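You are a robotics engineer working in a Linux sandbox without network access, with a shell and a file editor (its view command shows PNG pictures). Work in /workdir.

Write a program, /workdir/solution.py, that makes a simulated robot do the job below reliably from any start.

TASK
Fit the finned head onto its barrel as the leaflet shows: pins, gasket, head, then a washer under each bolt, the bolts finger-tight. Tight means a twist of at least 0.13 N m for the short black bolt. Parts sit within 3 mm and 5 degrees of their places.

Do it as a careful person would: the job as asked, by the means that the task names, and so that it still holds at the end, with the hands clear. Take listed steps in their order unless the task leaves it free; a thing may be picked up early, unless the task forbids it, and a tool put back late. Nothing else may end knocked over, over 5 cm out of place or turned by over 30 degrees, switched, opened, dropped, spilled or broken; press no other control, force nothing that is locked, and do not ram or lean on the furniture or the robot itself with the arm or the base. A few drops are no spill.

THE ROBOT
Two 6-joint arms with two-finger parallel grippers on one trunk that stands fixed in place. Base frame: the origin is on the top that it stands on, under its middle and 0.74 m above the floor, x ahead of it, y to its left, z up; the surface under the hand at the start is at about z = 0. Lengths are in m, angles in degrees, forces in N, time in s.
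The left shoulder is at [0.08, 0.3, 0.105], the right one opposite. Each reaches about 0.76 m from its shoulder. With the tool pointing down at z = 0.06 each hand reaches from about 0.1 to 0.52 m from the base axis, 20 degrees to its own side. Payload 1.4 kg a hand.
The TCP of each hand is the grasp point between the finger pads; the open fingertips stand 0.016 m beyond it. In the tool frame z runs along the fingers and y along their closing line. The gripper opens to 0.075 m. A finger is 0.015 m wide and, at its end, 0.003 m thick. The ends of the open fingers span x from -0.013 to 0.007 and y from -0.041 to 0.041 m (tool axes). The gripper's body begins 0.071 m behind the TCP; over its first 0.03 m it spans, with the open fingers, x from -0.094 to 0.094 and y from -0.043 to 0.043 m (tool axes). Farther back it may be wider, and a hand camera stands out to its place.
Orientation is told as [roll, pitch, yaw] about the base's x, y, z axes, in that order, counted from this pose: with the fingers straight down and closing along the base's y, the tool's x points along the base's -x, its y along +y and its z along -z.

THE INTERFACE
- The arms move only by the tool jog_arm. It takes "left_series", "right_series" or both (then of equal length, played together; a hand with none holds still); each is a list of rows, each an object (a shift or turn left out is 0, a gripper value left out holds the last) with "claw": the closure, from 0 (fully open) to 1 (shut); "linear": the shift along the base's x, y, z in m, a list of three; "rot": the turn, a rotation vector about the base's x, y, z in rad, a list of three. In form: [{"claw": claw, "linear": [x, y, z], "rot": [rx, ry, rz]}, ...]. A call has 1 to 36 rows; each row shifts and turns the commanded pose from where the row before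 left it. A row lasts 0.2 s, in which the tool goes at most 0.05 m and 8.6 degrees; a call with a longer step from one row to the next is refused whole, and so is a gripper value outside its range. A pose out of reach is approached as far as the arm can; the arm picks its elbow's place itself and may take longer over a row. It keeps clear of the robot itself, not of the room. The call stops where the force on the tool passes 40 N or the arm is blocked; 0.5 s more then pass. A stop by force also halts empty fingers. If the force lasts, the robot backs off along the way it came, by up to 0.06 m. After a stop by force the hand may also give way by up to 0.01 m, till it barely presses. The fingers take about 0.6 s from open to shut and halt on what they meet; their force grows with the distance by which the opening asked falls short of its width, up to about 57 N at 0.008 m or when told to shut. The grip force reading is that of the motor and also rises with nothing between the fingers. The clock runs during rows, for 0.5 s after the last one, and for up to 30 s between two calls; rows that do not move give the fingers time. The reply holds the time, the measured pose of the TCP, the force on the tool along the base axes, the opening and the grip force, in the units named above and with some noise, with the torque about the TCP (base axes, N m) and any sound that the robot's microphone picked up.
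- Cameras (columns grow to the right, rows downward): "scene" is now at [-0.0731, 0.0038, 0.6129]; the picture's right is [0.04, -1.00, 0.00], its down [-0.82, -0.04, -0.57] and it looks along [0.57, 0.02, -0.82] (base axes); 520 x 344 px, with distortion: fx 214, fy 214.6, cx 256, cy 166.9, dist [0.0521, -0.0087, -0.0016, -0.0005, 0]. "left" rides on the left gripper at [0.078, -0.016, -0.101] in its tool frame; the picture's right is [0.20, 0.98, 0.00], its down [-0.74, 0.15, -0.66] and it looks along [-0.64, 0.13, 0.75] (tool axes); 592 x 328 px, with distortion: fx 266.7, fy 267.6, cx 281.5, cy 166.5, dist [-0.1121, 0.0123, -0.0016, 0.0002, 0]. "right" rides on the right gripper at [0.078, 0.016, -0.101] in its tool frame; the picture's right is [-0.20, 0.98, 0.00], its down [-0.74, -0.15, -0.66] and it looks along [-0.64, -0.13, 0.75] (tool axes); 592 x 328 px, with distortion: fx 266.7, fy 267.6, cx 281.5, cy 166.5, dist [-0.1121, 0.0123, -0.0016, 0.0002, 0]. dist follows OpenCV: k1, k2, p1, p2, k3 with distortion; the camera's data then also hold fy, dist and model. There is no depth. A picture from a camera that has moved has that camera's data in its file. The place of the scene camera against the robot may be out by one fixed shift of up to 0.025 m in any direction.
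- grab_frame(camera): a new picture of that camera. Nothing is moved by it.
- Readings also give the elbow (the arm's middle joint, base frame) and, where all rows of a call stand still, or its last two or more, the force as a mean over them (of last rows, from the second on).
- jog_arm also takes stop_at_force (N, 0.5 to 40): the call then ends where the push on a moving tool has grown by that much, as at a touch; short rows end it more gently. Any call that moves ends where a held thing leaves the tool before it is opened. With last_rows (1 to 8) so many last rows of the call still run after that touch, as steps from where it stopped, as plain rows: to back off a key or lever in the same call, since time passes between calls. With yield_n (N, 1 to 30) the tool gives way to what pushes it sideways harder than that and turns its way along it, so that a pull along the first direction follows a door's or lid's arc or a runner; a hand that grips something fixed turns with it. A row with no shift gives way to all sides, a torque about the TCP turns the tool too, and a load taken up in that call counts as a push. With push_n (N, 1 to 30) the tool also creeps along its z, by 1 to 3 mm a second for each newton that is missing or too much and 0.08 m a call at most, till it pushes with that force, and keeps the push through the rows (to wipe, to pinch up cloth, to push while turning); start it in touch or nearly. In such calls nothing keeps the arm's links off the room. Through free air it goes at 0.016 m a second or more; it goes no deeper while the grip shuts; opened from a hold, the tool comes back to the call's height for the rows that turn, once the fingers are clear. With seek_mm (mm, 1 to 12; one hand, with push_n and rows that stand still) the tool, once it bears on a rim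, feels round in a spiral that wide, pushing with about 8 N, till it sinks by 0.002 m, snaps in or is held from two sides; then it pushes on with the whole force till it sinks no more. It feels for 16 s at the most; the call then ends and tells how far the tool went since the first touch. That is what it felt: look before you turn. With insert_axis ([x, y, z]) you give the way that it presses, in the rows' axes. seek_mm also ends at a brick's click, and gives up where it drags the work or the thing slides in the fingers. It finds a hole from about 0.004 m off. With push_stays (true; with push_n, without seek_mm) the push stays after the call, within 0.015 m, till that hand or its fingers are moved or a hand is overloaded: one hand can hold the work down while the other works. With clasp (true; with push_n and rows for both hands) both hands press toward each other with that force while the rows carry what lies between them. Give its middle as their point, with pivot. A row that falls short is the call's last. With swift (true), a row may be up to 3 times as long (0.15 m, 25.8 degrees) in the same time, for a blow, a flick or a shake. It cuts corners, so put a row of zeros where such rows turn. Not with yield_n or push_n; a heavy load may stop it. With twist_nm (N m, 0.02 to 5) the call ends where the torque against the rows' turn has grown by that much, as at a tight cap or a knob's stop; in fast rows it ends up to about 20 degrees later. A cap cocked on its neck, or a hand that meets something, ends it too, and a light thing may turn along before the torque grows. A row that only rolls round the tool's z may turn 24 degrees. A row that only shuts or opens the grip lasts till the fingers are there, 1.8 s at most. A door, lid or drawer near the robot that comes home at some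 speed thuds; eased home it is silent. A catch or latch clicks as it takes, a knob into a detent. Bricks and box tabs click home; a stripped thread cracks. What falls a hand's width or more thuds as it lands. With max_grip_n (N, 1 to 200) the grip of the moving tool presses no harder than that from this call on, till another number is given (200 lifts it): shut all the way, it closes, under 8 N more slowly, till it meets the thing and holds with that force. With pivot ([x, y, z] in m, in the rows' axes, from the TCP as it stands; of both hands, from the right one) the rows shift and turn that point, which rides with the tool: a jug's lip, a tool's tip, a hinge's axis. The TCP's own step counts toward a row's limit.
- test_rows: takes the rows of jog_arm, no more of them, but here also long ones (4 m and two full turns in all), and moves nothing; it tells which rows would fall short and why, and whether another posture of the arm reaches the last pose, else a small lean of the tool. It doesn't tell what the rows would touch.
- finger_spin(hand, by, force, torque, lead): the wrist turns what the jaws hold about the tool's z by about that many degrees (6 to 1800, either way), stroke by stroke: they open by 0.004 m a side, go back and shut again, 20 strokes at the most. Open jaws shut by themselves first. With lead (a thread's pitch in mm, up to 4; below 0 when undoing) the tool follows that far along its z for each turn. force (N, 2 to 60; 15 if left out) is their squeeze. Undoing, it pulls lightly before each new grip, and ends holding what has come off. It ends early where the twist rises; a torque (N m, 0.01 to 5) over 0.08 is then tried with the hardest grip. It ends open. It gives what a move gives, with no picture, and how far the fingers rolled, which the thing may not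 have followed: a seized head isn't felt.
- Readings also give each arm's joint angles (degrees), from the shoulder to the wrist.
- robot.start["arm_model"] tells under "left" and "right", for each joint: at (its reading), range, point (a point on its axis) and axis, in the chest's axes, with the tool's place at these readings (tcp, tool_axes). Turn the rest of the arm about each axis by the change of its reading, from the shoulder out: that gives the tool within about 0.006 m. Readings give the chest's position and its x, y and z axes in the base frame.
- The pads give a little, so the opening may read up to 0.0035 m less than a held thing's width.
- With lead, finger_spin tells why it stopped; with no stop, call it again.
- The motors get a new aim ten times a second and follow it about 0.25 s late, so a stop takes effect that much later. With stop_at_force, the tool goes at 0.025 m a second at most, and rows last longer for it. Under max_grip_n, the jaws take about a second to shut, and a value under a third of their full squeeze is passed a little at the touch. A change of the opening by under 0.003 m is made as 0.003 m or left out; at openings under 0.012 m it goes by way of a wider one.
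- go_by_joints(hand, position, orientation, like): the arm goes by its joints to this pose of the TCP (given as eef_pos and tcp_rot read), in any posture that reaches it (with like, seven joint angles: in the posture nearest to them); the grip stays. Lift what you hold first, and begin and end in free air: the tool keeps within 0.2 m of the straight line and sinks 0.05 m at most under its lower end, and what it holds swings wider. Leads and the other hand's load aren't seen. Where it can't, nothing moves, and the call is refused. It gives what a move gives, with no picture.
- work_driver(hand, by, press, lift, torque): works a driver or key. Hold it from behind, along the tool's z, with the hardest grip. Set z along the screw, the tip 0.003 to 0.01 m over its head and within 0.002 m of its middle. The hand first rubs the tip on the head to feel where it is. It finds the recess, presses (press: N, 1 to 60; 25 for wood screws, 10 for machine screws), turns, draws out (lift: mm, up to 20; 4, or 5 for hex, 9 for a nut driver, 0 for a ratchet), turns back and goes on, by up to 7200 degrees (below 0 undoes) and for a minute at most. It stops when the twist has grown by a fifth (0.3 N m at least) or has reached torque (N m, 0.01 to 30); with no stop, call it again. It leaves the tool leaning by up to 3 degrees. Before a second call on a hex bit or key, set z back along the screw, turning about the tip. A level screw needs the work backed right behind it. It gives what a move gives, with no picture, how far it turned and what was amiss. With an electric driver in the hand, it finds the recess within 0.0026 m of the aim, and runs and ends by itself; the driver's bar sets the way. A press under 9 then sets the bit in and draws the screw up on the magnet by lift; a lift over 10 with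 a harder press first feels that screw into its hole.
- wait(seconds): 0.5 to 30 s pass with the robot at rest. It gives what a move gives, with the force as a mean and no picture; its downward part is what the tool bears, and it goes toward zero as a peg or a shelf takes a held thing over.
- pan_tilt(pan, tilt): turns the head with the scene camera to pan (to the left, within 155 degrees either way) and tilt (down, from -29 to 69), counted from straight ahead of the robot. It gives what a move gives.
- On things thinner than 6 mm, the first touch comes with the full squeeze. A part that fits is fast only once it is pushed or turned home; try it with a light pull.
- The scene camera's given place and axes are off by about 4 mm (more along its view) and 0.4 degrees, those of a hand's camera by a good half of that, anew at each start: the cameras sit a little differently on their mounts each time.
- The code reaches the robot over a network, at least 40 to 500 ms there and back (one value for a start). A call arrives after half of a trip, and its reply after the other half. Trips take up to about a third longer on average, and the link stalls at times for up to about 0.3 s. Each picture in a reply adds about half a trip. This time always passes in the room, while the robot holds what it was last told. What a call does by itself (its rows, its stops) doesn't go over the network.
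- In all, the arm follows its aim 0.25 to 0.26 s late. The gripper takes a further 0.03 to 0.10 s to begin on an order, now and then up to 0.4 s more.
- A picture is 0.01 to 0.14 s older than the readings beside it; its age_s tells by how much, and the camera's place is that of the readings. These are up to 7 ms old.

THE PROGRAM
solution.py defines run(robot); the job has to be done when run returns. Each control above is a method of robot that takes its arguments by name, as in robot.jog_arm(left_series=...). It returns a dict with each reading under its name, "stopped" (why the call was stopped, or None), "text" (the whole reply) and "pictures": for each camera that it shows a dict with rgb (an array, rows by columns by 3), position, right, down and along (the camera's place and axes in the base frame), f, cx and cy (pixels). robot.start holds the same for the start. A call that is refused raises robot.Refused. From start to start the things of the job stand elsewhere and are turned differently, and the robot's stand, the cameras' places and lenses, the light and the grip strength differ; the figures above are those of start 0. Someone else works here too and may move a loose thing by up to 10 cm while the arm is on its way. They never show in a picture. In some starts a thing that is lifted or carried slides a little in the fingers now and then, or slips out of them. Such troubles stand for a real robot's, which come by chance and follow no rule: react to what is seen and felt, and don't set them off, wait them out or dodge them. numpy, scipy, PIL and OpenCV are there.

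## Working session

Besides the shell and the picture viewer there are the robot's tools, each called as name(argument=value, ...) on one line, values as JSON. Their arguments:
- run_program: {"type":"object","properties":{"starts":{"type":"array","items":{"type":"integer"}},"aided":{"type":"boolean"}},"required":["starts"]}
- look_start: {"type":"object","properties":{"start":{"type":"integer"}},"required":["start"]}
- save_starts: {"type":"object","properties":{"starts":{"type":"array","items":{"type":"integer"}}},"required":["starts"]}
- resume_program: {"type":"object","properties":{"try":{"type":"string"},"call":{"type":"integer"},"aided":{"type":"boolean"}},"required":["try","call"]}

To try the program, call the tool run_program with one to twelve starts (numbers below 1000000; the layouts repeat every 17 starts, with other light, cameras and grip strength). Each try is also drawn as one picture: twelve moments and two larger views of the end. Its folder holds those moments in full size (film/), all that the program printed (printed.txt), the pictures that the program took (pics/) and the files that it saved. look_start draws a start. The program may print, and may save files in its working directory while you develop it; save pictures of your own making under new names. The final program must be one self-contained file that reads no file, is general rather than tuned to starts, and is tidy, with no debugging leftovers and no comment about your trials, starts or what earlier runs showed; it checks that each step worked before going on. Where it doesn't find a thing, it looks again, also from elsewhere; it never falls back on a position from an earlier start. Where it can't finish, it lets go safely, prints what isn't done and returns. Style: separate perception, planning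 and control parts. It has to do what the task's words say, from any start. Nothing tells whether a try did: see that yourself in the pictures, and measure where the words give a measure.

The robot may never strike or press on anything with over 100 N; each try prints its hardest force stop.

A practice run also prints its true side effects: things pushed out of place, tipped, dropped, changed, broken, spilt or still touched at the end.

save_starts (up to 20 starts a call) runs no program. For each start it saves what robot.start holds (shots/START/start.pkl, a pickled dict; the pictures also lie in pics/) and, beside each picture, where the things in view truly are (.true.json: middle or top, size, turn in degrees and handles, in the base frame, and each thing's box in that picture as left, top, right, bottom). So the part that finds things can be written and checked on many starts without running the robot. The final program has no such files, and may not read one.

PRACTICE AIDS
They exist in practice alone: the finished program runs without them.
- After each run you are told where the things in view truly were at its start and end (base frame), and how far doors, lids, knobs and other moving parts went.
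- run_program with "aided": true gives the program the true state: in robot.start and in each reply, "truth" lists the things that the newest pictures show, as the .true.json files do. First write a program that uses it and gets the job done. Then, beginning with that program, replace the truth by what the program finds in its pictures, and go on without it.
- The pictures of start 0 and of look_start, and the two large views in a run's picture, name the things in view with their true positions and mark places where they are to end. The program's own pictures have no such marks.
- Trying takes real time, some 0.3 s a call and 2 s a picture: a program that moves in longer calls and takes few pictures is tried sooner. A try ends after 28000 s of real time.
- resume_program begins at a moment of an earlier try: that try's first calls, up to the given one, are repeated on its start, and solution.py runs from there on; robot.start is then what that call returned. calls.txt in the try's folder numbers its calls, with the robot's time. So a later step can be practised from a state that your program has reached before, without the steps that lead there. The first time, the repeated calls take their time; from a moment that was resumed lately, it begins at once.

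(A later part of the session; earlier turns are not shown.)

```bash
cd /workdir/dev; cat m/f_plan.py m/f_grip.py
```

```text
# ---------------------------------------------------------------- planning: room to move

def skin(corners, spacing):
    """Points all over the surface of a convex body."""
    points = []
    for a, b, c in corners[ConvexHull(corners).simplices]:
        n = int(np.ceil(max(norm(a - b), norm(b - c), norm(c - a)) / spacing))
        points += [a + (b - a) * i / n + (c - a) * j / n for i in range(n + 1) for j in range(n + 1 - i)]
    points = np.array(points)
    _, first = np.unique(np.rint(points / (0.8 * spacing)), axis=0, return_index=True)
    return np.vstack([corners, points[first]])


FINGER_SKIN = np.vstack([skin(FINGER_HULLS[0], 0.004), skin(FINGER_HULLS[1], 0.009)])
BODY_SKIN = np.vstack([skin(box_corners((-0.094, 0.008), (-0.043, 0.043), (-0.071, -0.101)), 0.018),
                       skin(box_corners((-0.078, -0.01), (-0.034, 0.034), (-0.101, -0.2)), 0.025),
                       skin(box_corners((0, 0.075), (-0.025, 0.025), (-0.115, -0.135)), 0.025)])
CAMERA_SKIN = skin(box_corners((-0.022, 0.022), (-0.022, 0.022), (-0.025, 0.002)), 0.012)
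TABLE = Block.on(np.eye(4), 0.3, 0, -0.2, 0, 1.5, 1.5)
MAST = Block.rod(np.zeros(3), np.array([-0.05, 0, 0.65]), 0.05)
PARKED = np.array([-25, -5, 75, 80, 90, 0.0])
ARMS_APART = 0.038     # the robot itself stops arms that come too near each other


def arm_blocks(kin, q, width, margin=0.0):
    """An arm from its foot to its hand, as obstacles."""
    frames = kin.true_links(q)
    joints, hand = [f[:3, 3] for f in frames], frames[-1]
    blocks = [Block.rod(kin.base, kin.base + 0.1 * Z, 0.06), Block.rod(joints[1], joints[2], 0.045),
              Block.rod(joints[2], joints[3], 0.055), Block.rod(joints[3], joints[4], 0.045),
              Block.on(hand, 0.008, 0, -0.2, -0.075, 0.105, 0.055),
              Block.on(hand, -0.035, 0, -0.075, -0.035, 0.043, max(width / 2 + 0.026, 0.055)),
              Block.on(hand, -0.02, 0, -0.035, -0.012, 0.027, width / 2 + 0.017),
              Block.on(hand, -0.01, 0, -0.012, 0.003, 0.017, width / 2 + 0.007),
              Block.on(hand, -0.003, 0, 0.003, 0.015, 0.01, width / 2 + 0.004)]
    for block in blocks:
        block.margin = margin
    return blocks


class Room:
    """Tells how much room an arm has among obstacles, and finds it ways between them."""
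    AMPLE = 0.07

    def __init__(self, kin, blocks, width, load=None):
        self.kin, self.blocks, self.load = kin, list(blocks), load
        self.fingers = np.vstack(both_fingers(FINGER_SKIN, width))
        self.body = np.vstack([BODY_SKIN, place(kin.nominal_mount, CAMERA_SKIN)])
        self.inverses, self.halves = np.array([b.inverse for b in self.blocks]), np.array([b.half for b in self.blocks])
        self.margins = np.array([b.margin for b in self.blocks])

    def gaps(self, points, ample=AMPLE):
        """The least distance of these points from each obstacle."""
        middle = points.mean(0)
        beyond = np.abs(self.inverses[:, :3] @ np.r_[middle, 1]) - self.halves
        near = norm(np.maximum(beyond, 0), axis=1) < norm(points - middle, axis=1).max() + ample + self.margins
        return np.array([min(b.distance(points).min() - b.margin, ample) if n else ample for b, n in zip(self.blocks, near)])

    def all_gaps(self, q, ample=AMPLE):
        """The room of fingers, hand, limbs and load at each obstacle, and of the hand at its own arm."""
        frames = self.kin.true_links(q)
        joints = np.array([f[:3, 3] for f in frames])
        limbs = np.vstack([np.linspace(joints[2], joints[3], 7), joints[4:5]])
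        fingers, body = place(frames[-1], self.fingers), place(frames[-1], self.body)
        own = [Block.rod(self.kin.base, self.kin.base + 0.1 * Z, 0.06), Block.rod(joints[1], joints[2], 0.045)]
        outreach = place(inv(frames[1]), joints[4])[0] - 0.02     # the wrist keeps off the first joint's axis
        gaps = [self.gaps(fingers, ample), self.gaps(body, ample), self.gaps(limbs, ample + 0.05) - 0.05,
                [min(b.distance(np.vstack([body, fingers[::20]])).min() + 0.01, ample) for b in own], [min(outreach, ample)]]
        if self.load is not None:
            gaps.append(self.gaps(place(frames[-1], self.load), ample))
        return np.concatenate(gaps)

    def round_all(self, q, ample=AMPLE):
        return self.all_gaps(q, ample).min()

    def strain(self, pose, lift):
        """How tight and awkward it is for the hand to come down to a pose; infinite where it can't."""
        fingers = np.minimum(*[self.gaps(place(shift(0, 0, up) @ pose, self.fingers), 0.005) for up in (0, 0.008)])
        if fingers.min() < -0.0012:
            return np.inf
        q, above = self.kin.solve(pose, 4, 1), self.kin.solve(shift(0, 0, lift) @ pose, 3, 1)
        if q is None or above is None:
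            return np.inf
        rest = self.all_gaps(q, 0.02)[len(self.blocks):]
        if rest.min() < 0.004:
            return np.inf
        limits = np.clip(1 - np.minimum(q - LOWER, UPPER - q) / 15, 0, 1)
        return (2 * ((1 - fingers / 0.005) ** 3).sum() + 2 * ((1 - np.minimum(rest, 0.02) / 0.02) ** 2).sum()
                + limits @ limits + 0.2 * (q[5] / 90) ** 2 + 0.3 * ((q[4] - 90) / 45) ** 2 + max(0, -q[1] / 40) ** 2)

    def passes(self, way, wanted):
        """Whether a way keeps the wanted room, save where one of its ends is tighter."""
        ends = [(self.kin.true(q)[:3, 3], self.all_gaps(q, wanted + 0.003) - 0.002) for q in (way[0], way[-1])]
        for a, b in zip(way, way[1:]):
            count = int(np.abs(b - a).max() / 2.0) + 2
            for share in sorted(np.linspace(0, 1, count), key=lambda s: abs(s - 0.5)):
                q = a + (b - a) * share
                point = self.kin.true(q)[:3, 3]
                least = np.min([gaps + 0.2 * norm(point - end) for end, gaps in ends], 0)
                if (self.all_gaps(q, wanted + 0.003) < np.minimum(least, wanted)).any():
                    return False
        return True

    def route(self, start, goal, wanted=0.025):
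        """Joint waypoints from start to goal, lifting the arm where the direct way is tight."""
        for room in (wanted, 0.55 * wanted):
            ways = [[self.lifted(start, up), self.lifted(goal, down)]
                    for up, down in sorted(itertools.product((0, 6, 14, 25, 40), repeat=2), key=sum)]
            ways += [[self.lifted(start, lift), np.r_[start[0], PARKED[1:]], np.r_[goal[0], PARKED[1:]], self.lifted(goal, lift)]
                     for lift in (0, 10)]
            for middle in ways:
                way = [start, *middle, goal]
                if self.passes(way, room):
                    return [b for a, b in zip(way, way[1:]) if np.abs(b - a).max() > 0] or [goal]
        raise Trouble("no free way for the arm")

    @staticmethod
    def lifted(q, angle):
        return np.clip(q - angle * np.array([0, 0.75, 0.25, 0, 0, 0]), np.minimum(LOWER + 3, q), np.maximum(UPPER - 3, q))


# ---------------------------------------------------------------- planning: where to look from

RANDOM = np.random.default_rng(0)


def azimuth(kin, point):
    return np.arctan2(point[1] - kin.base[1], point[0] - kin.base[0]) / DEG


def viewpoints(kin, targets, distances, tilts, count=250, swing=90):
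    """Joints, and the camera's pose at them, for many looks at one of the targets."""
    for _ in range(count):
        point = targets[RANDOM.integers(len(targets))]
        pose = (turn(2, azimuth(kin, point) + RANDOM.uniform(-swing, swing)) @ turn(0, RANDOM.uniform(-25, 25))
                @ tool_pose((0, 0, 0), 0, RANDOM.uniform(*tilts)))
        sight = place(pose @ kin.mount @ turn(0, RANDOM.uniform(2, 22)), Z * RANDOM.uniform(*distances))
        q = kin.solve(shift(*(point - sight)) @ pose, 4, 1)
        if q is not None:
            yield q, kin.true(q) @ kin.mount


class Coverage:
    """Counts from how many directions the spots of an area have been seen well."""
    WORTH = np.array([1, 0.8, 0.45, 0.1])

    def __init__(self, spots, weights, blocks):
        self.spots, self.weights, self.blocks = spots, weights, blocks
        self.count, self.rays = np.zeros(len(spots)), []

    def news(self, lens, camera):
        rays = camera[:3, 3] - self.spots
        good = view_of(lens, camera, self.spots, self.blocks) & (unit(rays)[:, 2] > 0.5)
        fresh = np.min([np.ones(len(rays))] + [norm(unit(rays) - old, axis=1) / 0.45 for old in self.rays], 0)
        return good * fresh * np.clip((0.46 - norm(rays, axis=1)) / 0.16, 0, 1), np.where(good[:, None], unit(rays), 9)

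    def gain(self, lens, camera):
        worth = np.interp(self.count, range(len(self.WORTH)), self.WORTH)
        return (self.news(lens, camera)[0] * worth) @ self.weights / self.weights.sum()

    def add(self, picture):
        news, rays = self.news(picture, picture.pose)
        self.count += news
        self.rays.append(rays)


# ---------------------------------------------------------------- planning: grips

PAD = np.array([(x, 0, z) for z in np.arange(3, 15.5, 0.5) for x in np.arange(6, -16, -0.5)
                if z < 14.4 + 0.16 * x and x > -6.5 - 0.88 * (13.5 - z)]) * MM
HOVER, SPIN_OPENING, DETOUR_COST = 0.06, 0.031, 1.5

# Where the parts belong, counted from the barrel; the bolts as they rest before they are turned.
HEAD_TOP = GASKET_THICKNESS + BOSS_HEIGHT
TIGHT_BOLT_Z, LOOSE_BOLT_RISE, THREAD_LEAD = HEAD_TOP + WASHER_THICKNESS - SHANK_LENGTH, 0.0065, 0.0015
SEATS = {"pin": [shift(x, y, -PIN_DEPTH) for x, y in PIN_HOLES],
         "gasket": [shift(0, 0, GASKET_THICKNESS)], "head": [shift(0, 0, GASKET_THICKNESS)],
         "washer": [shift(x, y, HEAD_TOP) for x, y in BOLT_HOLES],
         "bolt": [shift(x, y, TIGHT_BOLT_Z + LOOSE_BOLT_RISE) for x, y in BOLT_HOLES]}
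# How high over its seat a part first meets the stack, and how high over it the fingers let go.
FITTING = {"pin": (0.012, 0.0), "gasket": (0.012, 0.005), "head": (0.01, 0.0), "washer": (0.0, 0.001),
           "bolt": (0.0385, 0.008)}


class Grip:
    """A way to hold a part: the hand's pose in the part's frame, its opening before, the width after, and a cost."""

    def __init__(self, pose, opening, width, cost=0.0):
        self.pose, self.opening, self.width, self.cost = pose, opening, width, cost


def pinch(lean, floor, top, depth=1.0):
    """The hand leaning on a round part, its fingertips down to a floor and at most a depth past the part's axis."""
    pose, side = tool_pose((0, 0, 0), 0, lean), np.sign(lean)
    pad = place(pose, PAD)
    rise = floor - pad[:, 2].min()
    past = pad[:, 0] * side
    return shift(-side * max(past[pad[:, 2] + rise < top].mean(), past.max() - depth), 0, rise) @ pose


def end_grips(floor, top, opening, width, depths):
    upright_grips = [Grip(pinch(lean, floor, top), opening, width, abs(lean - 22) / 60) for lean in (5, 15, 25, 35)]
    return upright_grips + [Grip(pinch(lean, floor, top, depth), opening, width, cost + 0.4 * k) for k, depth in enumerate(depths)
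                            for lean, cost in ((44, 0.5), (52, 0.6), (60, 0.9), (-36, 1.0), (-45, 1.0))]


def side_grips(name, places, opening, width):
    """Grips across a rod that lies, good only for laying it down elsewhere."""
    grips = [Grip(shift(0, 0, s) @ turn(1, -90) @ tool_pose((0, 0, 0), heading, lean) @ shift(-0.002 * (lean > 0), 0, -0.011),
                  opening, width, k / 10 + abs(lean) / 100)
             for k, s in enumerate(places) for heading in (0, 180) for lean in (0, -12, 20)]
    shut, body = np.vstack(both_fingers(FINGER_SKIN, width + 0.003)), Thing(name, np.eye(4)).blocks()
    return [grip for grip in grips if min(block.distance(place(grip.pose, shut)).min() for block in body) > 0]


GRIPS = {"pin": end_grips(0.0135, PIN_LENGTH, 0.02, 0.0085, (0.0038,)),
         "bolt": end_grips(0.049, BOLT_LENGTH, 0.028, 0.0165, (0.008, 0.006)),
         "washer": [Grip(pinch(lean, floor, WASHER_THICKNESS), 0.032, 0.022, cost + lean / 25)
                    for lean in (0, 8, 16, 24, 32) for floor, cost in ((-0.0013, 0), (0.0007, 0.8))],
         "gasket": [Grip(tool_pose((x, y, -0.001), heading, lean) @ shift(0.002, 0, -0.0095), 0.043, width, abs(lean - 12) / 60)
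                    for lean in (0, 10, 20, 30) for x, y, width, headings in
                    ((0.0414, -0.003, 0.028, (90, 270)), (-0.0414, -0.003, 0.028, (90, 270)), (0, 0.0394, 0.024, (0, 180)))
                    for heading in headings],
         "head": [Grip(tool_pose((0, 0, 0.046), heading, lean) @ shift(*-PINCH), 0.044, 0.0274, abs(lean - 22) / 60)
                  for lean in (5, 15, 25, 33) for heading in range(0, 360, 15)]}
SIDE_GRIPS = {"pin": side_grips("pin", (0.012,), 0.019, 0.0085),
              "bolt": side_grips("bolt", (0.029, 0.022, 0.015, 0.008), 0.018, 0.008) + side_grips("bolt", (0.056,), 0.028, 0.0165)}


def like_poses(name, pose):
    """The poses in which a part looks the same."""
    if name in FRONTS:
        return [pose]
    ends = [np.eye(4)] if name == "bolt" else [np.eye(4), shift(0, 0, BODIES[name][0][3]) @ turn(1, 180)]
    return [pose @ end @ turn(2, spin) for end in ends for spin in range(0, 360, 10)]


class Transfer:
    """A plan for one arm to take a part with a grip and to set it down; the poses are the part's."""

    def __init__(self, arm, grip, start, goal, cost):
        self.arm, self.grip, self.start, self.goal, self.cost = arm, grip, start, goal, cost
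        self.is_detour, self.held = False, inv(grip.pose)


class GripPlanner:
    """Chooses how an arm takes and sets down a part among the given obstacles."""

    def __init__(self, arm, name, seat, blocks, failed=()):
        self.arm, self.name, self.seat, self.blocks, self.failed = arm, name, seat, blocks, failed
        self.rooms, self.settings = {}, {}

    def cost(self, grip):
        return grip.cost + 0.6 * sum(plan.arm is self.arm and np.allclose(plan.grip.pose, grip.pose) for plan in self.failed)

    def easiest(self, grip, poses, lift, raised=0.0):
        """The cost of the easiest of a part's poses for a grip, and that pose."""
        if grip.opening not in self.rooms:
            self.rooms[grip.opening] = Room(self.arm.kin, self.blocks, grip.opening)
        room, best = self.rooms[grip.opening], (np.inf, None)
        for pose in poses:
            hand = shift(0, 0, raised) @ pose @ grip.pose
            if hand[2, 2] < -0.45 and abs(hand[2, 1]) < 0.37:
                cost = room.strain(hand, lift) + 5 * hand[2, 1] ** 2
                if cost < best[0]:
                    eye = place(shift(0, 0, 0.03) @ hand, self.arm.kin.mount[:3, 3])
                    cost += 1.5 * (1 - in_sight(eye, place(pose, CORES.get(self.name, [Z * 0.05])) + 0.004 * Z,
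                                                self.blocks).mean()) * (raised == 0)
                best = min(best, (cost, pose), key=lambda b: b[0])
        return best

    def taking(self, grip, pose):
        return self.easiest(grip, like_poses(self.name, pose), HOVER)

    def setting(self, grip):
        if grip not in self.settings:
            entry, release = FITTING[self.name]
            self.settings[grip] = self.easiest(grip, like_poses(self.name, self.seat)[:36], entry - release + 0.03, release + 0.003)
        return self.settings[grip]

    def transfer(self, start, limit):
        """The cheapest plan to bring the part from a pose to its seat, if one costs less than a limit."""
        best = None
        for cost, grip in sorted(((self.cost(grip), grip) for grip in GRIPS[self.name]), key=lambda g: g[0]):
            take, first = self.taking(grip, start) if cost < limit else (np.inf, None)
            put, last = self.setting(grip) if cost + take < limit else (np.inf, None)
            if cost + take + put < limit:
                limit = cost + take + put
                best = Transfer(self.arm, grip, first, last, limit)
        return best

    def free_spots(self, count=8):
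        """Flat places with room round them, the handiest for this arm first."""
        spots = box_corners(np.arange(0.18, 0.47, 0.02), np.arange(-0.42, 0.43, 0.02), [0])
        ground = [block for block in self.blocks if block.corners()[:, 2].max() < 0.01]
        levels = heights(ground, spots[:, None] + ring(0, 0.04, 8))
        spots[:, 2] = levels.max(1)
        room = np.min([block.distance(spots + 0.008 * Z) for block in self.blocks if block not in ground], 0)
        merit = (np.minimum(room, 0.065) - 0.12 * np.abs(norm(spots - self.arm.kin.base, axis=1) - 0.27)
                 + 0.005 * (spots[:, 2] > 0) - (np.ptp(levels, axis=1) > 0.001) - (room < 0.04))
        for _ in range(count):
            if merit.max() > -0.5:
                spot = spots[merit.argmax()]
                merit[norm(spots - spot, axis=1) < 0.05] = -1
                yield spot, ground

    def detour(self, start, planners, limit):
        """The cheapest plan to lay a rod down where one of the arms can take it as its seat needs."""
        takings = [(*self.taking(grip, start), grip) for grip in SIDE_GRIPS.get(self.name, [])]
        takings = sorted(((cost + self.cost(grip) + DETOUR_COST, first, grip) for cost, first, grip in takings), key=lambda t: t[0])
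        takings = [taking for taking in takings if taking[0] < limit][:6]
        best, yaws = None, np.arange(0, 360, 20.0)
        for spot, ground in self.free_spots() if takings else []:
            for rest in lying(self.name, ground, np.tile(spot, (len(yaws), 1)), yaws):
                onward = cheapest(planner.transfer(rest, min(limit - takings[0][0], 3)) for planner in planners)
                for take, first, grip in takings if onward else []:
                    put, last = self.easiest(grip, [rest], HOVER, 0.002)
                    if take + put + onward.cost < limit:
                        limit = take + put + onward.cost
                        best = Transfer(self.arm, grip, first, last, limit)
                        best.is_detour = True
            if best and best.cost < takings[0][0] + 1.5:
                break
        return best


def spinning(kin, blocks, top):
    """The cost, the lean and the first and last heading of the best strokes for turning a bolt with its top here."""
    room, headings, best = Room(kin, blocks, SPIN_OPENING), azimuth(kin, top) + np.arange(105, -106, -15), (np.inf,)
    for lean in (6, 13, 20, 27, 34, 41):
        strains = [room.strain(spin_pose(top, heading, lean), 0.03) for heading in headings]
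        for steps in (8, 12):
            for k in range(len(headings) - steps):
                cost = max(strains[k:k + steps + 1]) + lean / 30 + 0.3 * (steps == 8)
                best = min(best, (cost, lean, headings[k], headings[k + steps]))
    return best


def spin_pose(top, heading, lean):
    return upright(*top, heading) @ pinch(lean, -0.008, 0)


def cheapest(plans):
    return min((plan for plan in plans if plan), key=lambda plan: plan.cost, default=None)
```

```bash
cd /workdir/dev; cat m/e_find.py m/e_small.py m/e_held.py
```

```text
# ---------------------------------------------------------------- perception: finding the large things

LEVELS = {"barrel": DECK_Z, "gasket": GASKET_Z, "head": BOARD_Z, "gasket board": 0.0, "bolt board": 0.0, "leaflet": 0.0}
PAINTS = {"barrel": ("blue", 0.012), "gasket": ("copper", GASKET_Z), "head": ("red", 0.063)}


def painted(rgb, colour):
    r, g, b = np.moveaxis(rgb + 8.0, -1, 0)
    if colour == "blue":
        return (b > 1.4 * r) & (b > 1.15 * g)
    if colour == "copper":
        return (r > 1.35 * g) & (r > 1.7 * b) & (g > 1.05 * b)
    if colour == "red":
        return (r > 1.5 * g) & (g < 1.25 * b)
    return (r > 1.5 * b) & (g > 1.35 * b) & (r < 1.65 * g) & (r > 0.98 * g)


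def within_reach(points):
    return (points[..., 0] > 0.1) & (points[..., 0] < 0.62) & (np.abs(points[..., 1]) < 0.62)


def patches(picture, colour, z, least):
    """Where patches of a colour would be if they lay at a height, the largest first."""
    mask = (painted(picture.smooth, colour) & ~picture.hidden).astype(np.uint8)
    contours, _ = cv2.findContours(cv2.dilate(mask, np.ones((3, 3))), cv2.RETR_EXTERNAL, cv2.CHAIN_APPROX_SIMPLE)
    found = []
    for contour in contours:
        rim = picture.on_level(cv2.convexHull(contour)[:, 0], z)
        middle, size, _ = cv2.minAreaRect(rim[:, :2].astype(np.float32))
        if min(size) > least and within_reach(np.array(middle)):
            found.append((min(size), np.r_[middle, z]))
    return [point for _, point in sorted(found, key=lambda f: -f[0])]


def find_large(picture, name):
    """Looks for a large thing all over the table in a picture from afar; gives its rough pose or None."""
    if name in PAINTS:
        spots = patches(picture, *PAINTS[name], 0.012 if name == "head" else 0.05)[:3]
        yaws, reach = np.arange(0, 180, 6), 14
    else:
        xs, ys = np.arange(0.24, 0.5, 0.08), np.arange(-0.44, 0.45, 0.08)
        spots = box_corners(xs + 0.25, ys[3:-3], [0]) if name == "leaflet" else box_corners(xs, ys, [0])
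        yaws, reach = np.arange(-114, -65, 4), 20
    poses = [upright(x, y, LEVELS[name], yaw) for x, y, _ in spots for yaw in yaws]
    fit = poses and locate_level(picture, poses, SHAPES[name], reach, spread(20, (0.4, 0.4, 6)), 8)
    return fit.pose if fit and fit.score * fit.shown > 0.55 else None


# What marks a thing's front: the mix of log colours that is high on the mark, by how much,
# spots on the mark, plain spots beside it, and the way that they face.
FRONTS = {"barrel": ((-0.33, -0.33, -0.33), 0.6, box_corners((-0.044, -0.042, 0.042, 0.044), (-0.007, -0.009), [0]),
                     box_corners((-0.033, 0.033), (-0.016, -0.008, 0), [0]), Z),
          "gasket": ((1, 0, -1), 0.6, box_corners((-0.008, 0, 0.008), (-0.06, -0.066), [0]),
                     box_corners((-0.046, -0.04, 0.04, 0.046), (-0.062, -0.068), [0]), Z),
          "head": ((0.5, 0.5, -1), 0.36, box_corners(np.linspace(-0.015, 0.015, 7), [-0.052], (0.005, 0.009)),
                   box_corners((-0.034, -0.027, 0.027, 0.034), [-0.052], (0.005, 0.009)), -Y)}


def front_view(lens, camera, pose, name, blocks):
    """How well a camera would see the mark of a thing's front at a pose, from 0 to 1."""
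    _, _, mark, plain, facing = FRONTS[name]
    shares = [view_of(lens, camera, place(pose, spots), blocks).mean() for spots in (mark, plain)]
    square = unit(camera[:3, 3] - place(pose, mark.mean(0))) @ pose[:3, :3] @ facing
    return np.clip((square - 0.2) / 0.25, 0, 1) * np.clip(2 * shares[0] - 0.8, 0, 1) * (shares[1] > 0.4)


def front_evidence(picture, thing, blocks):
    """Above zero where a picture shows the thing's front to be where it is taken to be, else below."""
    mix, contrast, *spots, _ = FRONTS[thing.name]
    evidence = 0.0
    for sign, pose in ((1, thing.pose), (-1, thing.pose @ turn(2, 180))):
        view = front_view(picture, picture.pose, pose, thing.name, blocks)
        if view > 0:
            shown = [p[view_of(picture, picture.pose, p, blocks)] for p in (place(pose, s) for s in spots)]
            mark, plain = (np.median(np.log(picture.sample(picture.pixels(p))[0].clip(0) + 8) @ mix) for p in shown)
            evidence += sign * view * np.clip((mark - plain) / contrast * 2.5 - 1.25, -1, 1)
    return evidence


# ---------------------------------------------------------------- perception: finding the small parts

def ring(z, radius, count):
    return arc(0, 0, z, radius, count)[:, :3]


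def column(low, high, count, y=0.0):
    return np.linspace((0, y, low), (0, y, high), count)


# Points inside a part, and points just beside it, in its own frame. A part that lies has its x down.
CORES = {"pin": np.vstack([column(0.001, 0.023, 5), ring(0.001, 0.0035, 6), ring(0.023, 0.0035, 6)]),
         "washer": ring(0.003, 0.0083, 8),
         "bolt": np.vstack([column(0.004, 0.054, 8), column(0.048, 0.054, 2, 0.0055), column(0.048, 0.054, 2, -0.0055)])}
HALOS = {"pin": np.vstack([column(0.002, 0.022, 2, y) for y in (-0.013, 0.013)]),
         "washer": np.vstack([ring(0.003, 0.016, 6), ring(0.004, 0.001, 2)]),
         "bolt": np.vstack([column(0.004, 0.036, 4, y) for y in (-0.0085, 0.0085)] + [column(-0.006, 0.064, 2)])}
# A rod's silhouette: places along it and beside it, and for its ends how far their rims bulge.
PROFILES = {"pin": np.array([(s, r, 0) for s in (4, 10, 15, 21) for r in (-5, 5)] + [(0, 0, -5), (24, 0, 5)] * 2) * MM,
            "bolt": np.array([(s, r, 0) for s in (4, 13, 24, 36) for r in (-4.7, 4.7)] + [(0, 0, -4), (58, 0, 8)] * 2
                             + [(s, r, 0) for s in (49, 55) for r in (-8.5, 8.5)] + [(45, -8, -6), (45, 8, -6)]) * MM}
# Along a part that lies: places, the radius at each, and where its weight acts.
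KEELS = {"pin": (np.linspace(0.003, 0.021, 4), np.full(4, 0.005), 0.012),
         "bolt": (np.r_[np.linspace(0.002, 0.041, 8), 0.0457, 0.055], np.r_[np.full(8, 0.0047), 0.0103, 0.0083], 0.036)}
RACK_HOLES = {"pin": ("gasket board", [(0.07, -0.025), (0.07, 0.02)]),
              "bolt": ("bolt board", [(x, 0.075) for x in (-0.075, -0.025, 0.025, 0.075)])}


def cue(picture, name):
    """How much each pixel looks like a part: brass by its colour, black by its darkness, steel by its glint."""
    rgb = picture.smooth + 8
    r, g, b = np.moveaxis(rgb, -1, 0)
    if name == "washer":
        return np.clip((np.log(r / b) - 0.33) / 0.25, 0, 1) * np.clip((g / r - 0.52) / 0.1, 0, 1)
    if name == "bolt":
        light = np.log(rgb.max(2))
        return np.clip((np.percentile(light[~picture.hidden], 65) - light - 0.3) / 0.4, 0, 1) * (g < 1.2 * r)
    light = np.log(rgb.min(2))
    near, far = (np.sort([np.roll(light, step, (0, 1)) for step in np.rint(ring(0, radius, 16)[:, :2]).astype(int)], 0)
                 for radius in (4, 11))
    glint = light - np.minimum(near[-1] + 0.02, far[-2] + 0.12)
    return cv2.GaussianBlur(cv2.dilate(np.clip(glint / 0.08, 0, 1), np.ones((3, 3))), (0, 0), 1.2)


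def heights(blocks, points):
    """The height of the top of whatever is at these places."""
    tops = np.zeros(points.shape[:-1])
    for block in blocks:
        inside = (np.abs(place(block.inverse, points * (1, 1, 0) + block.pose[2, 3] * Z))[..., :2] < block.half[:2]).all(-1)
        tops = np.maximum(tops, inside * (block.pose[2, 3] + block.half[2]))
    return tops


def standing(blocks, spots):
    poses = np.tile(np.eye(4), (len(spots), 1, 1))
    poses[:, :2, 3], poses[:, 2, 3] = spots[:, :2], heights(blocks, spots)
    return poses


def lying(name, blocks, spots, yaws):
    """Poses in which a rod rests with its weight over these spots and its axis along these yaws."""
    places, radii, middle = KEELS[name]
    ways = np.c_[np.cos(yaws * DEG), np.sin(yaws * DEG), 0 * yaws]
    floor = heights(blocks, spots[:, None] + ways[:, None] * (places - middle)[:, None]) + radii
    pitches = np.arange(-24, 24.1, 1.5) * DEG
    rests = (floor[:, None] - np.sin(pitches)[:, None] * (places - middle)).max(2)
    pitch = pitches[rests.argmin(1)][:, None]
    axes, across = ways * np.cos(pitch) + Z * np.sin(pitch), np.cross(Z, ways)
    poses = np.tile(np.eye(4), (len(spots), 1, 1))
    poses[:, :3] = np.stack([np.cross(across, axes), across, axes,
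                             np.c_[spots[:, :2], rests.min(1)] - axes * middle], -1)
    return poses


def lies(pose):
    return abs(pose[2, 2]) < 0.7


def overlap(part, other):
    core = place(part.pose, CORES[part.name])
    return min(block.distance(core).min() for block in other.blocks()) < 0.001


def leeway_of(pose, level=6.0, height=1.0):
    return spread((height, level, level), (8, 2 * height, 0.01)) if lies(pose) else spread((level, level, height), (1, 1, 0.01))


class PartFinder:
    """Finds small parts of one kind in several pictures at once."""
    MASKED_ABOVE = {"pin": 0.03, "washer": 0.021, "bolt": 0.0085}
    RACK_BONUS = {"pin": 0.0, "bolt": 0.3}

    def __init__(self, name, pictures, bench, on_stack=False):
        self.name, self.pictures, self.bench = name, pictures, bench
        self.ground = [block for thing in bench.all(*LANDMARKS) for block in thing.blocks()]
        self.solids = [block for block in bench.blocks(bench.all(name)) if block.corners()[:, 2].max() > 0.0085]
        masked = [c for c in (block.corners() for block in self.solids)
                  if c[:, 2].max() > self.MASKED_ABOVE[name] and not on_stack]
        self.cues = [np.where(p.hidden | p.cover(masked, 1), np.nan, cue(p, name)).astype(np.float32) for p in pictures]

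    @staticmethod
    def look_up(picture, image, points, *layer):
        """A map's values at points; not a number where the picture doesn't tell."""
        u, v = np.moveaxis(np.rint(picture.pixels(points)).astype(int), -1, 0)
        inside = (u >= 0) & (u < picture.width) & (v >= 0) & (v < picture.height)
        near = norm(points - picture.pose[:3, 3], axis=-1) < 0.45
        return np.where(inside & near, image[(*layer, v * inside, u * inside)], np.nan)

    def read(self, points):
        return np.array([self.look_up(picture, cues, points) for picture, cues in zip(self.pictures, self.cues)])

    def edge_votes(self, poses):
        """How well the pictures' edges run along the silhouettes of rods at these poses."""
        origins, axes, votes = poses[:, None, :3, 3], poses[:, None, :3, 2], []
        places, sides, bulges = PROFILES[self.name].T[..., None]
        for picture, cues in zip(self.pictures, self.cues):
            view = unit(picture.pose[:3, 3] - origins)
            across = unit(np.cross(axes, view))
            along = np.cross(view, across)
            points = origins + axes * places + across * sides + along * bulges * np.abs((axes * view).sum(2, keepdims=True))
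            du, dv = np.moveaxis(picture.pixels(origins + along * MM) - picture.pixels(origins), -1, 0)
            bins = (np.rint(np.arctan2(dv, du) * 8 / np.pi).astype(int) + 4 * (bulges[:, 0] == 0)) % 8
            votes.append(self.look_up(picture, edge_directions(picture) + 0 * cues, points, bins))
        return self.agreed(np.array(votes)).mean(1)

    @staticmethod
    def agreed(values):
        return np.nansum(values, 0) / (np.isfinite(values).sum(0) + 0.4)

    def merit(self, poses):
        """How much more the insides of parts at these poses look like a part than their surroundings."""
        core, halo = (np.einsum("nij,mj->nmi", poses[:, :3, :3], p) + poses[:, None, :3, 3]
                      for p in (CORES[self.name], HALOS[self.name]))
        inside = self.read(core)
        if self.name == "pin":
            top = core[..., 2] > core[..., 2].max(1, keepdims=True) - 0.004
            inside = np.fmax.reduce(np.where(top, inside, np.nan), axis=2, keepdims=True)
        return self.agreed(inside).mean(1) - 0.7 * self.agreed(self.read(halo)).mean(1)

    def guesses(self, middle, radius):
        steps = np.arange(-radius, radius, 0.003 if radius > 0.03 else 0.002)
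        spots = box_corners(middle[0] + steps, middle[1] + steps, [0])
        spots = spots[within_reach(spots) | (radius < 0.03)]
        spots[:, 2] = heights(self.ground, spots)
        ups = {"pin": (0.009, PIN_LENGTH), "washer": (0.003,), "bolt": (0.007, 0.014)}[self.name]
        cues = np.max([self.agreed(self.read(spots + Z * up)) for up in ups], 0)
        spots = spots[np.argsort(-cues)[:np.clip((cues > 0.1).sum(), 400, 2500)]]
        if self.name == "washer":
            rims = (spots[:, None] + ring(0, 0.0083, 6)).reshape(-1, 3)
            return standing(self.ground, np.unique(np.rint(rims * (500, 500, 0)), axis=0) / 500)
        yaws = np.arange(0, 360, 10.0) if self.name == "bolt" else np.arange(0, 180, 20.0)
        poses = lying(self.name, self.ground, np.repeat(spots, len(yaws), 0), np.tile(yaws, len(spots)))
        return np.concatenate([poses, standing(self.ground, spots)]) if self.name == "pin" else poses

    def in_rack(self):
        board, holes = RACK_HOLES.get(self.name, (None, []))
        return [shift(*place(self.bench[board].pose, (x, y, BOARD_Z))) for x, y in holes]

    def shape(self, pose):
        blocks = [block for block in self.solids if block.distance(pose[:3, 3]) < 0.2]

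        def outline(eye):
            edges = SHAPES[self.name](eye)
            shown = in_sight(place(pose, eye), place(pose, edges[:, :3]), blocks)
            return edges[shown] if shown.any() else edges[:1]
        return outline

    def fit(self, pose, bonus=0.0):
        """A part fitted from a guess; its trust tells how well its edges and its looks agree with the pictures."""
        point = Thing(self.name, pose).middle
        pictures = [p for p in self.pictures if norm(point - p.pose[:3, 3]) < 0.4 and p.shows(p.pixels(point))]
        fit = track(pictures or self.pictures, pose, self.shape(pose), leeway_of(pose, 4), (4, 3, 2, 2))
        part = Thing(self.name, fit.pose)
        part.trust = fit.support + 0.4 * self.merit(fit.pose[None])[0] + bonus
        return part

    def find(self, middle, radius, tries=40):
        """The parts round a place, the surest first."""
        poses = self.guesses(middle, radius)
        merits = self.merit(poses)
        parts = [self.fit(pose, self.RACK_BONUS[self.name]) for pose in self.in_rack()
                 if norm((pose[:3, 3] - middle)[:2]) < 1.4 * radius]
        if self.name in PROFILES:
            likely = np.argsort(-merits)[:20000]
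            poses, merits = poses[likely], 0.4 * merits[likely] + self.edge_votes(poses[likely])
        middles = poses[:, :3, 3] + poses[:, :3, 2] * BODIES[self.name][-1][3] / 2
        for _ in range(tries):
            best = merits.argmax()
            parts.append(self.fit(poses[best]))
            apart = norm((middles - middles[best])[:, :2], axis=1)
            alike = poses[:, :3, 2] @ poses[best, :3, 2] > 0.92
            merits -= (apart < 0.005) * alike + 0.04 * (apart < 0.02)
        found = []
        for part in sorted(parts, key=lambda part: -part.trust):
            if not any(overlap(part, other) for other in found):
                found.append(part)
        return found


# ---------------------------------------------------------------- perception: parts in the hand and on the stack

PINCH = np.array([-0.001, 0, 0.009])
# How far off its seat a part may be: sideways and up in millimetres, tilted in degrees.
SEAT_SLACK = {"pin": (1.8, 2, 5), "gasket": (2, 1.8, 2), "head": (2, 1.6, 1.5), "washer": (1.6, 1.8, 5), "bolt": (2.5, 3, 5)}


def fit_in_hand(pictures, hand, held, shape):
    """Fits a part that was gripped in a certain way; the fit's pose counts from the hand's."""
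    def outline(eye):
        return carried(held, shape(place(inv(held), eye)))
    fit = track(pictures, hand, outline, spread((1.2, 0.8, 1.2), (1, 2, 1)), (4, 3, 3, 2, 2), pivot=PINCH)
    fit.pose = inv(hand) @ fit.pose @ held
    return fit


def fit_slipped(pictures, hand, held, shape):
    """Fits a part that may have slid down between the fingers, or swung about them."""
    down = unit(-hand[2, :3] * (1, 0, 1))
    slips = [shift(*PINCH + down * slide) @ turn(1, swing) @ shift(*-PINCH)
             for slide in (-0.003, 0, 0.003, 0.006, 0.009) for swing in (0, -6, 6, -13, 13, -22, 22)]
    return max((fit_in_hand(pictures, hand, slip @ held, shape) for slip in slips), key=lambda fit: fit.support)


def fit_on_stack(pictures, name, goal):
    """Fits a part at its seat or, if that is plainly better, beside or over it; what is sunk in the stack is left out."""
    sunk = {"pin": 0.014, "bolt": 0.04}.get(name, -1)

    def outline(eye):
        edges = SHAPES[name](eye)
        return edges[edges[:, 2] > sunk]
    if name == "washer":
        offsets, leeway = [(0, 0, 0), *ring(0, 0.003, 6), *ring(0, 0.006, 10)], spread((2, 2, 0.15), (0.5, 0.5, 0.01))
    else:
        offsets = Z * np.arange(0, 0.042 if name == "bolt" else 0.014, 0.003)[:, None]
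        leeway = spread(1.5, (1, 1, 1 if name in FRONTS else 0.01))
    fits = [track(pictures, shift(*offset) @ goal, outline, leeway, (4, 3, 2, 2)) for offset in offsets]
    return max(fits, key=lambda fit: fit.support + 0.08 * is_seated(name, fit.pose, goal))


def find_on_stack(pictures, name, goal):
    """The pose of a part near its seat, or None. A bright pin hardly shows on the deck, but the dark hole is gone."""
    fit = fit_on_stack(pictures, name, goal)
    say('   inspect', name, 'score %.2f shown %.2f' % (fit.score, fit.shown), gap(goal, fit.pose) / U6, dev_miss(Thing(name, fit.pose)))  # DEV
    if name == "pin":
        darkness = np.mean([hole_darkness(picture, place(goal, PIN_DEPTH * Z)) for picture in pictures])
        say('   darkness %.2f' % darkness)  # DEV
        return None if darkness > 0.5 else fit.pose if fit.score > 0.6 else goal
    return fit.pose if fit.score > (0.4 if name == "bolt" else 0.5) else None


def is_seated(name, pose, goal):
    if pose is None:
        return False
    miss, (sideways, up, tilt) = gap(goal, pose) / spread(1, 1), SEAT_SLACK[name]
    return norm(miss[:2]) < sideways and abs(miss[2]) < up and norm(miss[3:5]) < tilt


def hole_darkness(picture, mouth):
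    """By what share a small hole in the deck is darker than the deck round it."""
    inside, beside = (picture.sample(picture.pixels(mouth + ring(0, radius, 12)))[0].mean(1) for radius in (0.002, 0.009))
    return 1 - np.median(inside) / np.median(beside)
```

```bash
cd /workdir/dev; cat m/a_geom.py m/b_parts.py | cut -c1-170
```

```text
"""Fits the finned head onto its barrel: pins, gasket, head, washers, bolts.

Lengths are in metres and angles in degrees. Poses are 4 x 4 matrices.
"""
import copy
import functools
import itertools

import cv2
import numpy as np
from numpy.linalg import inv, norm
from scipy import ndimage
from scipy.spatial import ConvexHull
from scipy.spatial.transform import Rotation

MM = 0.001
DEG = np.pi / 180
X, Y, Z = np.eye(3)


class Trouble(Exception):
    """A step did not work out, but may at another try."""


class Failure(Exception):
    """The job can't be finished."""


# ---------------------------------------------------------------- geometry

def frame(rot=None, pos=(0, 0, 0)):
    pose = np.eye(4)
    if rot is not None:
        pose[:3, :3] = rot
    pose[:3, 3] = pos
    return pose


def shift(x=0.0, y=0.0, z=0.0):
    return frame(None, (x, y, z))


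def turn(axis, angle):
    """Rotation about the x, y or z axis (0, 1, 2)."""
    i, j = (axis + 1) % 3, (axis + 2) % 3
    pose = np.eye(4)
    pose[i, i] = pose[j, j] = np.cos(angle * DEG)
    pose[j, i] = np.sin(angle * DEG)
    pose[i, j] = -pose[j, i]
    return pose


def upright(x, y, z, yaw=0.0):
    return shift(x, y, z) @ turn(2, yaw)


def yaw_of(pose):
    return np.arctan2(pose[1, 0], pose[0, 0]) / DEG


def wrap(angle, period=360.0):
    return (angle + period / 2) % period - period / 2


def unit(v):
    return v / np.maximum(norm(v, axis=-1, keepdims=True), 1e-12)


def angle_between(a, b):
    return np.arccos(np.clip(unit(a) @ unit(b), -1, 1)) / DEG


def place(pose, points):
    return np.asarray(points) @ pose[:3, :3].T + pose[:3, 3]


def box_corners(xs, ys, zs):
    return np.array(list(itertools.product(xs, ys, zs)), float)


def twist(v):
    """Pose from a shift and a rotation vector."""
    return frame(cv2.Rodrigues(np.array(v[3:], float))[0], v[:3])


def untwist(pose):
    return np.r_[pose[:3, 3], Rotation.from_matrix(pose[:3, :3]).as_rotvec()]


def adjoint(pose):
    rot = pose[:3, :3]
    out = np.zeros((6, 6))
    out[:3, :3] = out[3:, 3:] = rot
    out[:3, 3:] = np.cross(pose[:3, 3], rot.T).T
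    return out


def gap(start, goal):
    """Shift and rotation vector, in base axes, that lead from one pose to another."""
    return np.r_[goal[:3, 3] - start[:3, 3],
                 Rotation.from_matrix(goal[:3, :3] @ start[:3, :3].T).as_rotvec()]


def turned_about(pose, point, rotvec):
    return shift(*point) @ twist(np.r_[0, 0, 0, rotvec]) @ shift(*-np.asarray(point)) @ pose


def aligning(a, b):
    """Rotation vector of the shortest turn from direction a to direction b."""
    return unit(np.cross(a, b)) * angle_between(a, b) * DEG


def spread(mm, deg):
    """Six standard deviations from three in millimetres and three in degrees."""
    return np.r_[np.broadcast_to(mm, 3) * MM, np.broadcast_to(deg, 3) * DEG]


# ---------------------------------------------------------------- perception: the parts

# The barrel's and the gasket's frames lie in their top faces, all others at the thing's bottom
# (a bolt's at its tip). The fronts point along -y.
BOARD_Z, DECK_Z, GASKET_Z = 0.008, 0.090, 0.024
GASKET_THICKNESS, BOSS_HEIGHT, WASHER_THICKNESS = 0.002, 0.032, 0.004
PIN_LENGTH, PIN_DEPTH, SHANK_LENGTH, FLANGE_TOP, BOLT_LENGTH = 0.024, 0.012, 0.045, 0.0463, 0.058
BOLT_HOLES = np.array([(0.038, 0.034), (-0.038, 0.034), (-0.038, -0.034), (0.038, -0.034)])
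PIN_HOLES = np.array([(0.043, -0.008), (-0.043, -0.008)])
LEAFLET_FOOT, LEAFLET_TOP = np.array([0.2105, -0.0925, 0.013]), np.array([0.2105, 0.054, 0.265])

# Boxes are (x, y, low, high, half x, half y), cylinders (x, y, low, high, radius).
BODIES = {
    "barrel": [(0, 0, -0.09, 0, 0.058, 0.054), (0, 0, -0.09, -0.076, 0.085, 0.072)],
    "gasket": [(0, 0, -0.002, 0, 0.056, 0.052), (0, -0.063, -0.002, 0, 0.014, 0.011)],
    "head": [(0, 0, 0, 0.031, 0.056, 0.052), (0, 0, 0, 0.0522, 0.014), (0, 0, 0, 0.0555, 0.0093)],
    "gasket board": [(0, 0, 0, 0.008, 0.105, 0.105), (0.07, -0.0025, 0.008, 0.0182, 0.014, 0.045),
                     (-0.0045, 0.01, 0.008, 0.022, 0.005, 0.06), (-0.0665, 0.01, 0.008, 0.022, 0.005, 0.06)],
    "bolt board": [(0, 0, 0, 0.008, 0.135, 0.105), (0, 0.075, 0.008, 0.038, 0.1, 0.014),
                   (0.0555, -0.021, 0.008, 0.016, 0.004, 0.06), (0.1055, -0.021, 0.008, 0.016, 0.004, 0.06)],
    "pin": [(0, 0, 0, PIN_LENGTH, 0.005)],
    "washer": [(0, 0, 0, WASHER_THICKNESS, 0.0115)],
    "bolt": [(0, 0, 0.0012, SHANK_LENGTH, 0.00473), (0, 0, SHANK_LENGTH, FLANGE_TOP, 0.01035),
             (0, 0, FLANGE_TOP, BOLT_LENGTH, 0.0088)]}


def plate_outline(bolt_hole, pin_hole, bore, shade):
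    return np.vstack([arc(x, y, 0, bolt_hole, 16, shade) for x, y in BOLT_HOLES]
                     + [arc(x, y, 0, pin_hole, 16, shade) for x, y in PIN_HOLES]
                     + [arc(0, 0, 0, bore, 40), rounded_box(0.056, 0.052, 0.012, 0)])


def head_top():
    fins = [segment((k * 0.0102 + s * 0.0015, -s * half, 0.03), (k * 0.0102 + s * 0.0015, s * half, 0.03), count, 1)
            for k in range(-5, 6) for s in (1, -1) for half, count in [(0.05, 10) if abs(k) < 3 else (0.018, 4)]]
    bosses = [arc(x, y, BOSS_HEIGHT, radius, count, shade) for x, y in BOLT_HOLES
              for radius, count, shade in ((0.0135, 26, 0), (0.0056, 16, -1))]
    return np.vstack(fins + bosses + [arc(0, 0, 0.0522, 0.014, 24), arc(0, 0, 0.0555, 0.0093, 20)])


DECK_OUTLINE = plate_outline(0.0052, 0.00506, 0.026, -1)
GASKET_OUTLINE = plate_outline(0.0056, 0.00525, 0.02675, 0)
HEAD_OUTLINE = head_top()


def head_outline(eye):
    return unhidden(HEAD_OUTLINE, eye, BODIES["head"][1:] + [(x, y, 0, BOSS_HEIGHT, 0.0135) for x, y in BOLT_HOLES])


def board_outline(name, eye):
    board, rack = BODIES[name][:2]
    return np.vstack([box_edges(*board, eye, 120), box_edges(*rack, eye, 70, -1)])


def leaflet_outline(eye):
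    corners = np.array([LEAFLET_FOOT, LEAFLET_TOP, LEAFLET_TOP * (-1, 1, 1), LEAFLET_FOOT * (-1, 1, 1)])
    return np.vstack([segment(a, b, 30, 1) for a, b in zip(corners, np.roll(corners, -1, 0))])


def pin_outline(eye):
    rings = [arc(0, 0, z, radius, 14) for z, radius in ((0, 0.0038), (0.0011, 0.005), (0.0229, 0.005), (0.024, 0.0038))]
    outline = unhidden(np.vstack(rings + [flanks(0, 0, 0.0011, 0.0229, 0.005, eye, 12)]), eye, [(0, 0, 0.0011, 0.0229, 0.005)])
    streak = flanks(*unit(eye[:2]) * 0.0048, 0.0011, 0.0229, 0.0014, eye, 12, 1)
    return np.vstack([outline, streak]) if abs(unit(eye)[2]) < 0.45 else outline


def washer_outline(eye):
    top, bottom = (WASHER_THICKNESS, 0.0005) if eye[2] > 0 else (0, WASHER_THICKNESS - 0.0005)
    rings = [arc(0, 0, top, 0.0115, 30), arc(0, 0, top, 0.0052, 20), arc(0, 0, bottom, 0.0114, 30)]
    return unhidden(np.vstack(rings), eye, [(0, 0, *sorted((top, bottom)), 0.0114)])


def bolt_outline(eye):
    shank, flange, hexagon = BODIES["bolt"]
    edges = [flanks(*shank, eye, 20, -1), flanks(*flange, eye, 1, -1), arc(0, 0, shank[2], shank[4], 14),
             arc(0, 0, flange[2], flange[4], 24), arc(0, 0, flange[3], flange[4], 24), arc(0, 0, BOLT_LENGTH, hexagon[4], 14)]
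    return unhidden(np.vstack(edges), eye, BODIES["bolt"])


SHAPES = {"barrel": lambda eye: DECK_OUTLINE, "gasket": lambda eye: GASKET_OUTLINE, "head": head_outline,
          "gasket board": lambda eye: board_outline("gasket board", eye),
          "bolt board": lambda eye: board_outline("bolt board", eye), "leaflet": leaflet_outline,
          "pin": pin_outline, "washer": washer_outline, "bolt": bolt_outline}

# One finger, in the tool's frame with its pad at y = 0: its outline and its two convex pieces.
FINGER_EDGE = np.array([(-50.5, 2.16, -36.0), (-6.29, -0.46, 13.13), (5.32, 0.14, 15.27), (6.22, 2.62, 15.24),
                        (6.4, 7.43, -12.55), (6.51, 22.36, -48.46), (3.28, 26.32, -52.48)]) * MM
FINGER_HULLS = [np.array([(6.5, 0, 15.5), (6.5, 2.7, 15.5), (-6.5, 0, 13.5), (-6.5, 2.7, 13.5), (7, 7.5, -12),
                          (7, 0, -12), (-29, 0, -12), (-25, 7, -12)]) * MM,
                np.array([(7, 7.5, -12), (7, 0, -12), (-29, 0, -12), (-25, 7, -12), (7, 25, -54), (7, 26, -66),
                          (7, 0, -71), (-64, 0, -52), (-55, 24, -52), (-64, 0, -71), (-55, 24, -71)]) * MM]


def both_fingers(points, width):
    return [(points + Y * width / 2) * (1, side, 1) for side in (1, -1)]


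def finger_outline(width):
    return np.vstack([segment(a, b, count, shade) for corners, shade in zip(both_fingers(FINGER_EDGE, width), (1, -1))
                      for a, b, count in zip(corners, corners[1:], (16, 4, 2, 10, 16, 3))])


def hand_hulls(width):
    """The convex pieces of a hand that its own camera sees, in the tool's frame."""
    rail = np.array(list(itertools.product((-0.05, 0.008), np.linspace(-0.055, 0.055, 5), (-0.061, -0.075))))
    return [piece for hull in FINGER_HULLS for piece in both_fingers(hull, width)] + [rail]



class Block:
    """A solid: a box, or a cylinder about its z axis. An arm has to keep a margin from it."""
    margin = 0.0

    def __init__(self, pose, half, is_round=False):
        self.pose, self.inverse, self.half, self.is_round = pose, inv(pose), np.array(half, float), is_round

    @classmethod
    def on(cls, base, x, y, low, high, half_x, half_y=None):
        return cls(base @ shift(x, y, (low + high) / 2), (half_x, half_y or half_x, (high - low) / 2), half_y is None)

    @classmethod
    def rod(cls, a, b, radius):
        pose = twist(np.r_[(a + b) / 2, aligning(Z + 1e-9 * X, b - a)])
        return cls(pose, (radius, radius, norm(b - a) / 2 + 0.8 * radius), True)

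    def corners(self):
        return place(self.pose, box_corners(*[(-h, h) for h in self.half]))

    def distance(self, points):
        local = np.abs(place(self.inverse, points))
        if self.is_round:
            local[..., 0], local[..., 1] = np.hypot(local[..., 0], local[..., 1]), 0
        beyond = local - self.half
        return norm(np.maximum(beyond, 0), axis=-1) + np.minimum(beyond.max(-1), 0)

    def hides(self, eye, points):
        half = np.maximum(self.half - 0.0008, 0.0004)
        start = place(self.inverse, points)
        ray = place(self.inverse, eye) - start + 1e-12
        a, b = (-half - start) / ray, (half - start) / ray
        return np.maximum(np.minimum(a, b).max(-1), 0) < np.minimum(np.maximum(a, b).min(-1), 1)


def in_sight(eye, points, blocks):
    return ~np.any([np.zeros(np.shape(points)[:-1], bool)] + [block.hides(eye, points) for block in blocks], 0)


def view_of(lens, camera, points, blocks):
    """Which points a camera like that of a picture would show from a pose."""
    return lens.shows(lens.project(place(inv(camera), points))) & in_sight(camera[:3, 3], points, blocks)


class Thing:
    """Something on the table, with the parts that are fitted to it, whose poses count from its own."""

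    def __init__(self, name, pose):
        self.name, self.pose, self.fitted = name, pose, []
        self.first_pose, self.leeway = pose, np.array([0.03, 0.03, 0.0003, 0.2])
        self.front_evidence = self.trust = 0.0

    @property
    def middle(self):
        return place(self.pose, Z * BODIES[self.name][-1][3] / 2)

    def blocks(self, base=np.eye(4)):
        pose = base @ self.pose
        if self.name == "leaflet":
            rise = LEAFLET_TOP - LEAFLET_FOOT
            page = shift(0, *(LEAFLET_FOOT + rise / 2)[1:]) @ twist(np.r_[0, 0, 0, aligning(Z, rise)])
            return [Block(pose @ page @ shift(0, 0.04, -0.006), (LEAFLET_TOP[0] + 0.003, 0.043, norm(rise) / 2 + 0.009))]
        return ([Block.on(pose, *body) for body in BODIES[self.name]]
                + [block for part in self.fitted for block in part.blocks(pose)])

    def outline(self, eye):
        """The edges of the thing, or of the uppermost plate on it, that the small parts on it leave to be seen."""
        plates = [Thing(self.name, np.eye(4))] + [part for part in self.fitted if part.name in ("gasket", "head")]
        top = plates[-1]
        outline = carried(top.pose, SHAPES[top.name](place(inv(top.pose), eye)))
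        return unhidden(outline, eye, [(*part.pose[:2, 3], low + part.pose[2, 3] - 0.001, high + part.pose[2, 3], radius)
                                       for part in self.fitted if part not in plates
                                       for _, _, low, high, radius in BODIES[part.name]])


class Bench:
    """All that is known to be on the table."""

    def __init__(self):
        self.things, self.disproved = [], []

    def __getitem__(self, name):
        return self.all(name)[0]

    def all(self, *names):
        return [thing for thing in self.things if thing.name in names]

    def blocks(self, but=()):
        return [block for thing in self.things if thing not in but for block in thing.blocks()]

    def shape(self, thing):
        """A thing's shape without the edges that other things hide."""
        pose, others = thing.pose, self.blocks([thing])
        others = [block for block in others if block.distance(pose[:3, 3]) < 0.25]

        def outline(eye):
            edges = thing.outline(eye)
            shown = in_sight(place(pose, eye), place(pose, edges[:, :3]), others)
            return edges[shown] if shown.sum() > 8 else edges
        return outline

    def register(self, picture, things, leeway):
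        """The correction of a picture's pose by which it shows things where they are known to be, or None."""
        eye = picture.pose[:3, 3]
        edges = np.vstack([carried(t.pose, self.shape(t)(place(inv(t.pose), eye))) for t in things])
        edges = edges[picture.shows(picture.pixels(edges[:, :3])) & (norm(edges[:, :3] - eye, axis=1) < eye[2] + 0.3)]
        if len(edges) < 30:
            return None
        middle = shift(*edges[:, :3].mean(0))
        edges = carried(inv(middle), edges)
        fit = track([picture], middle, lambda eye: edges, leeway, (5, 4, 3, 2, 2))
        if fit.score < 0.75:
            slid = search(picture, [middle], lambda eye: edges, 16)[0]
            slid = middle @ shift(*place(inv(middle), slid[:3, 3]))
            fit = max(fit, track([picture], slid, lambda eye: edges, 2 * leeway, (5, 4, 3, 2, 2), middle),
                      key=lambda f: f.score)
        (fit.score < 0.66 or norm((middle - fit.pose)[:3, 3]) > 0.003) and say('   register', len(things), len(edges), 'score %.2f' % fit.score, untwist(inv(middle) @ fit
        return middle @ inv(fit.pose) if fit.score > 0.55 else None
```

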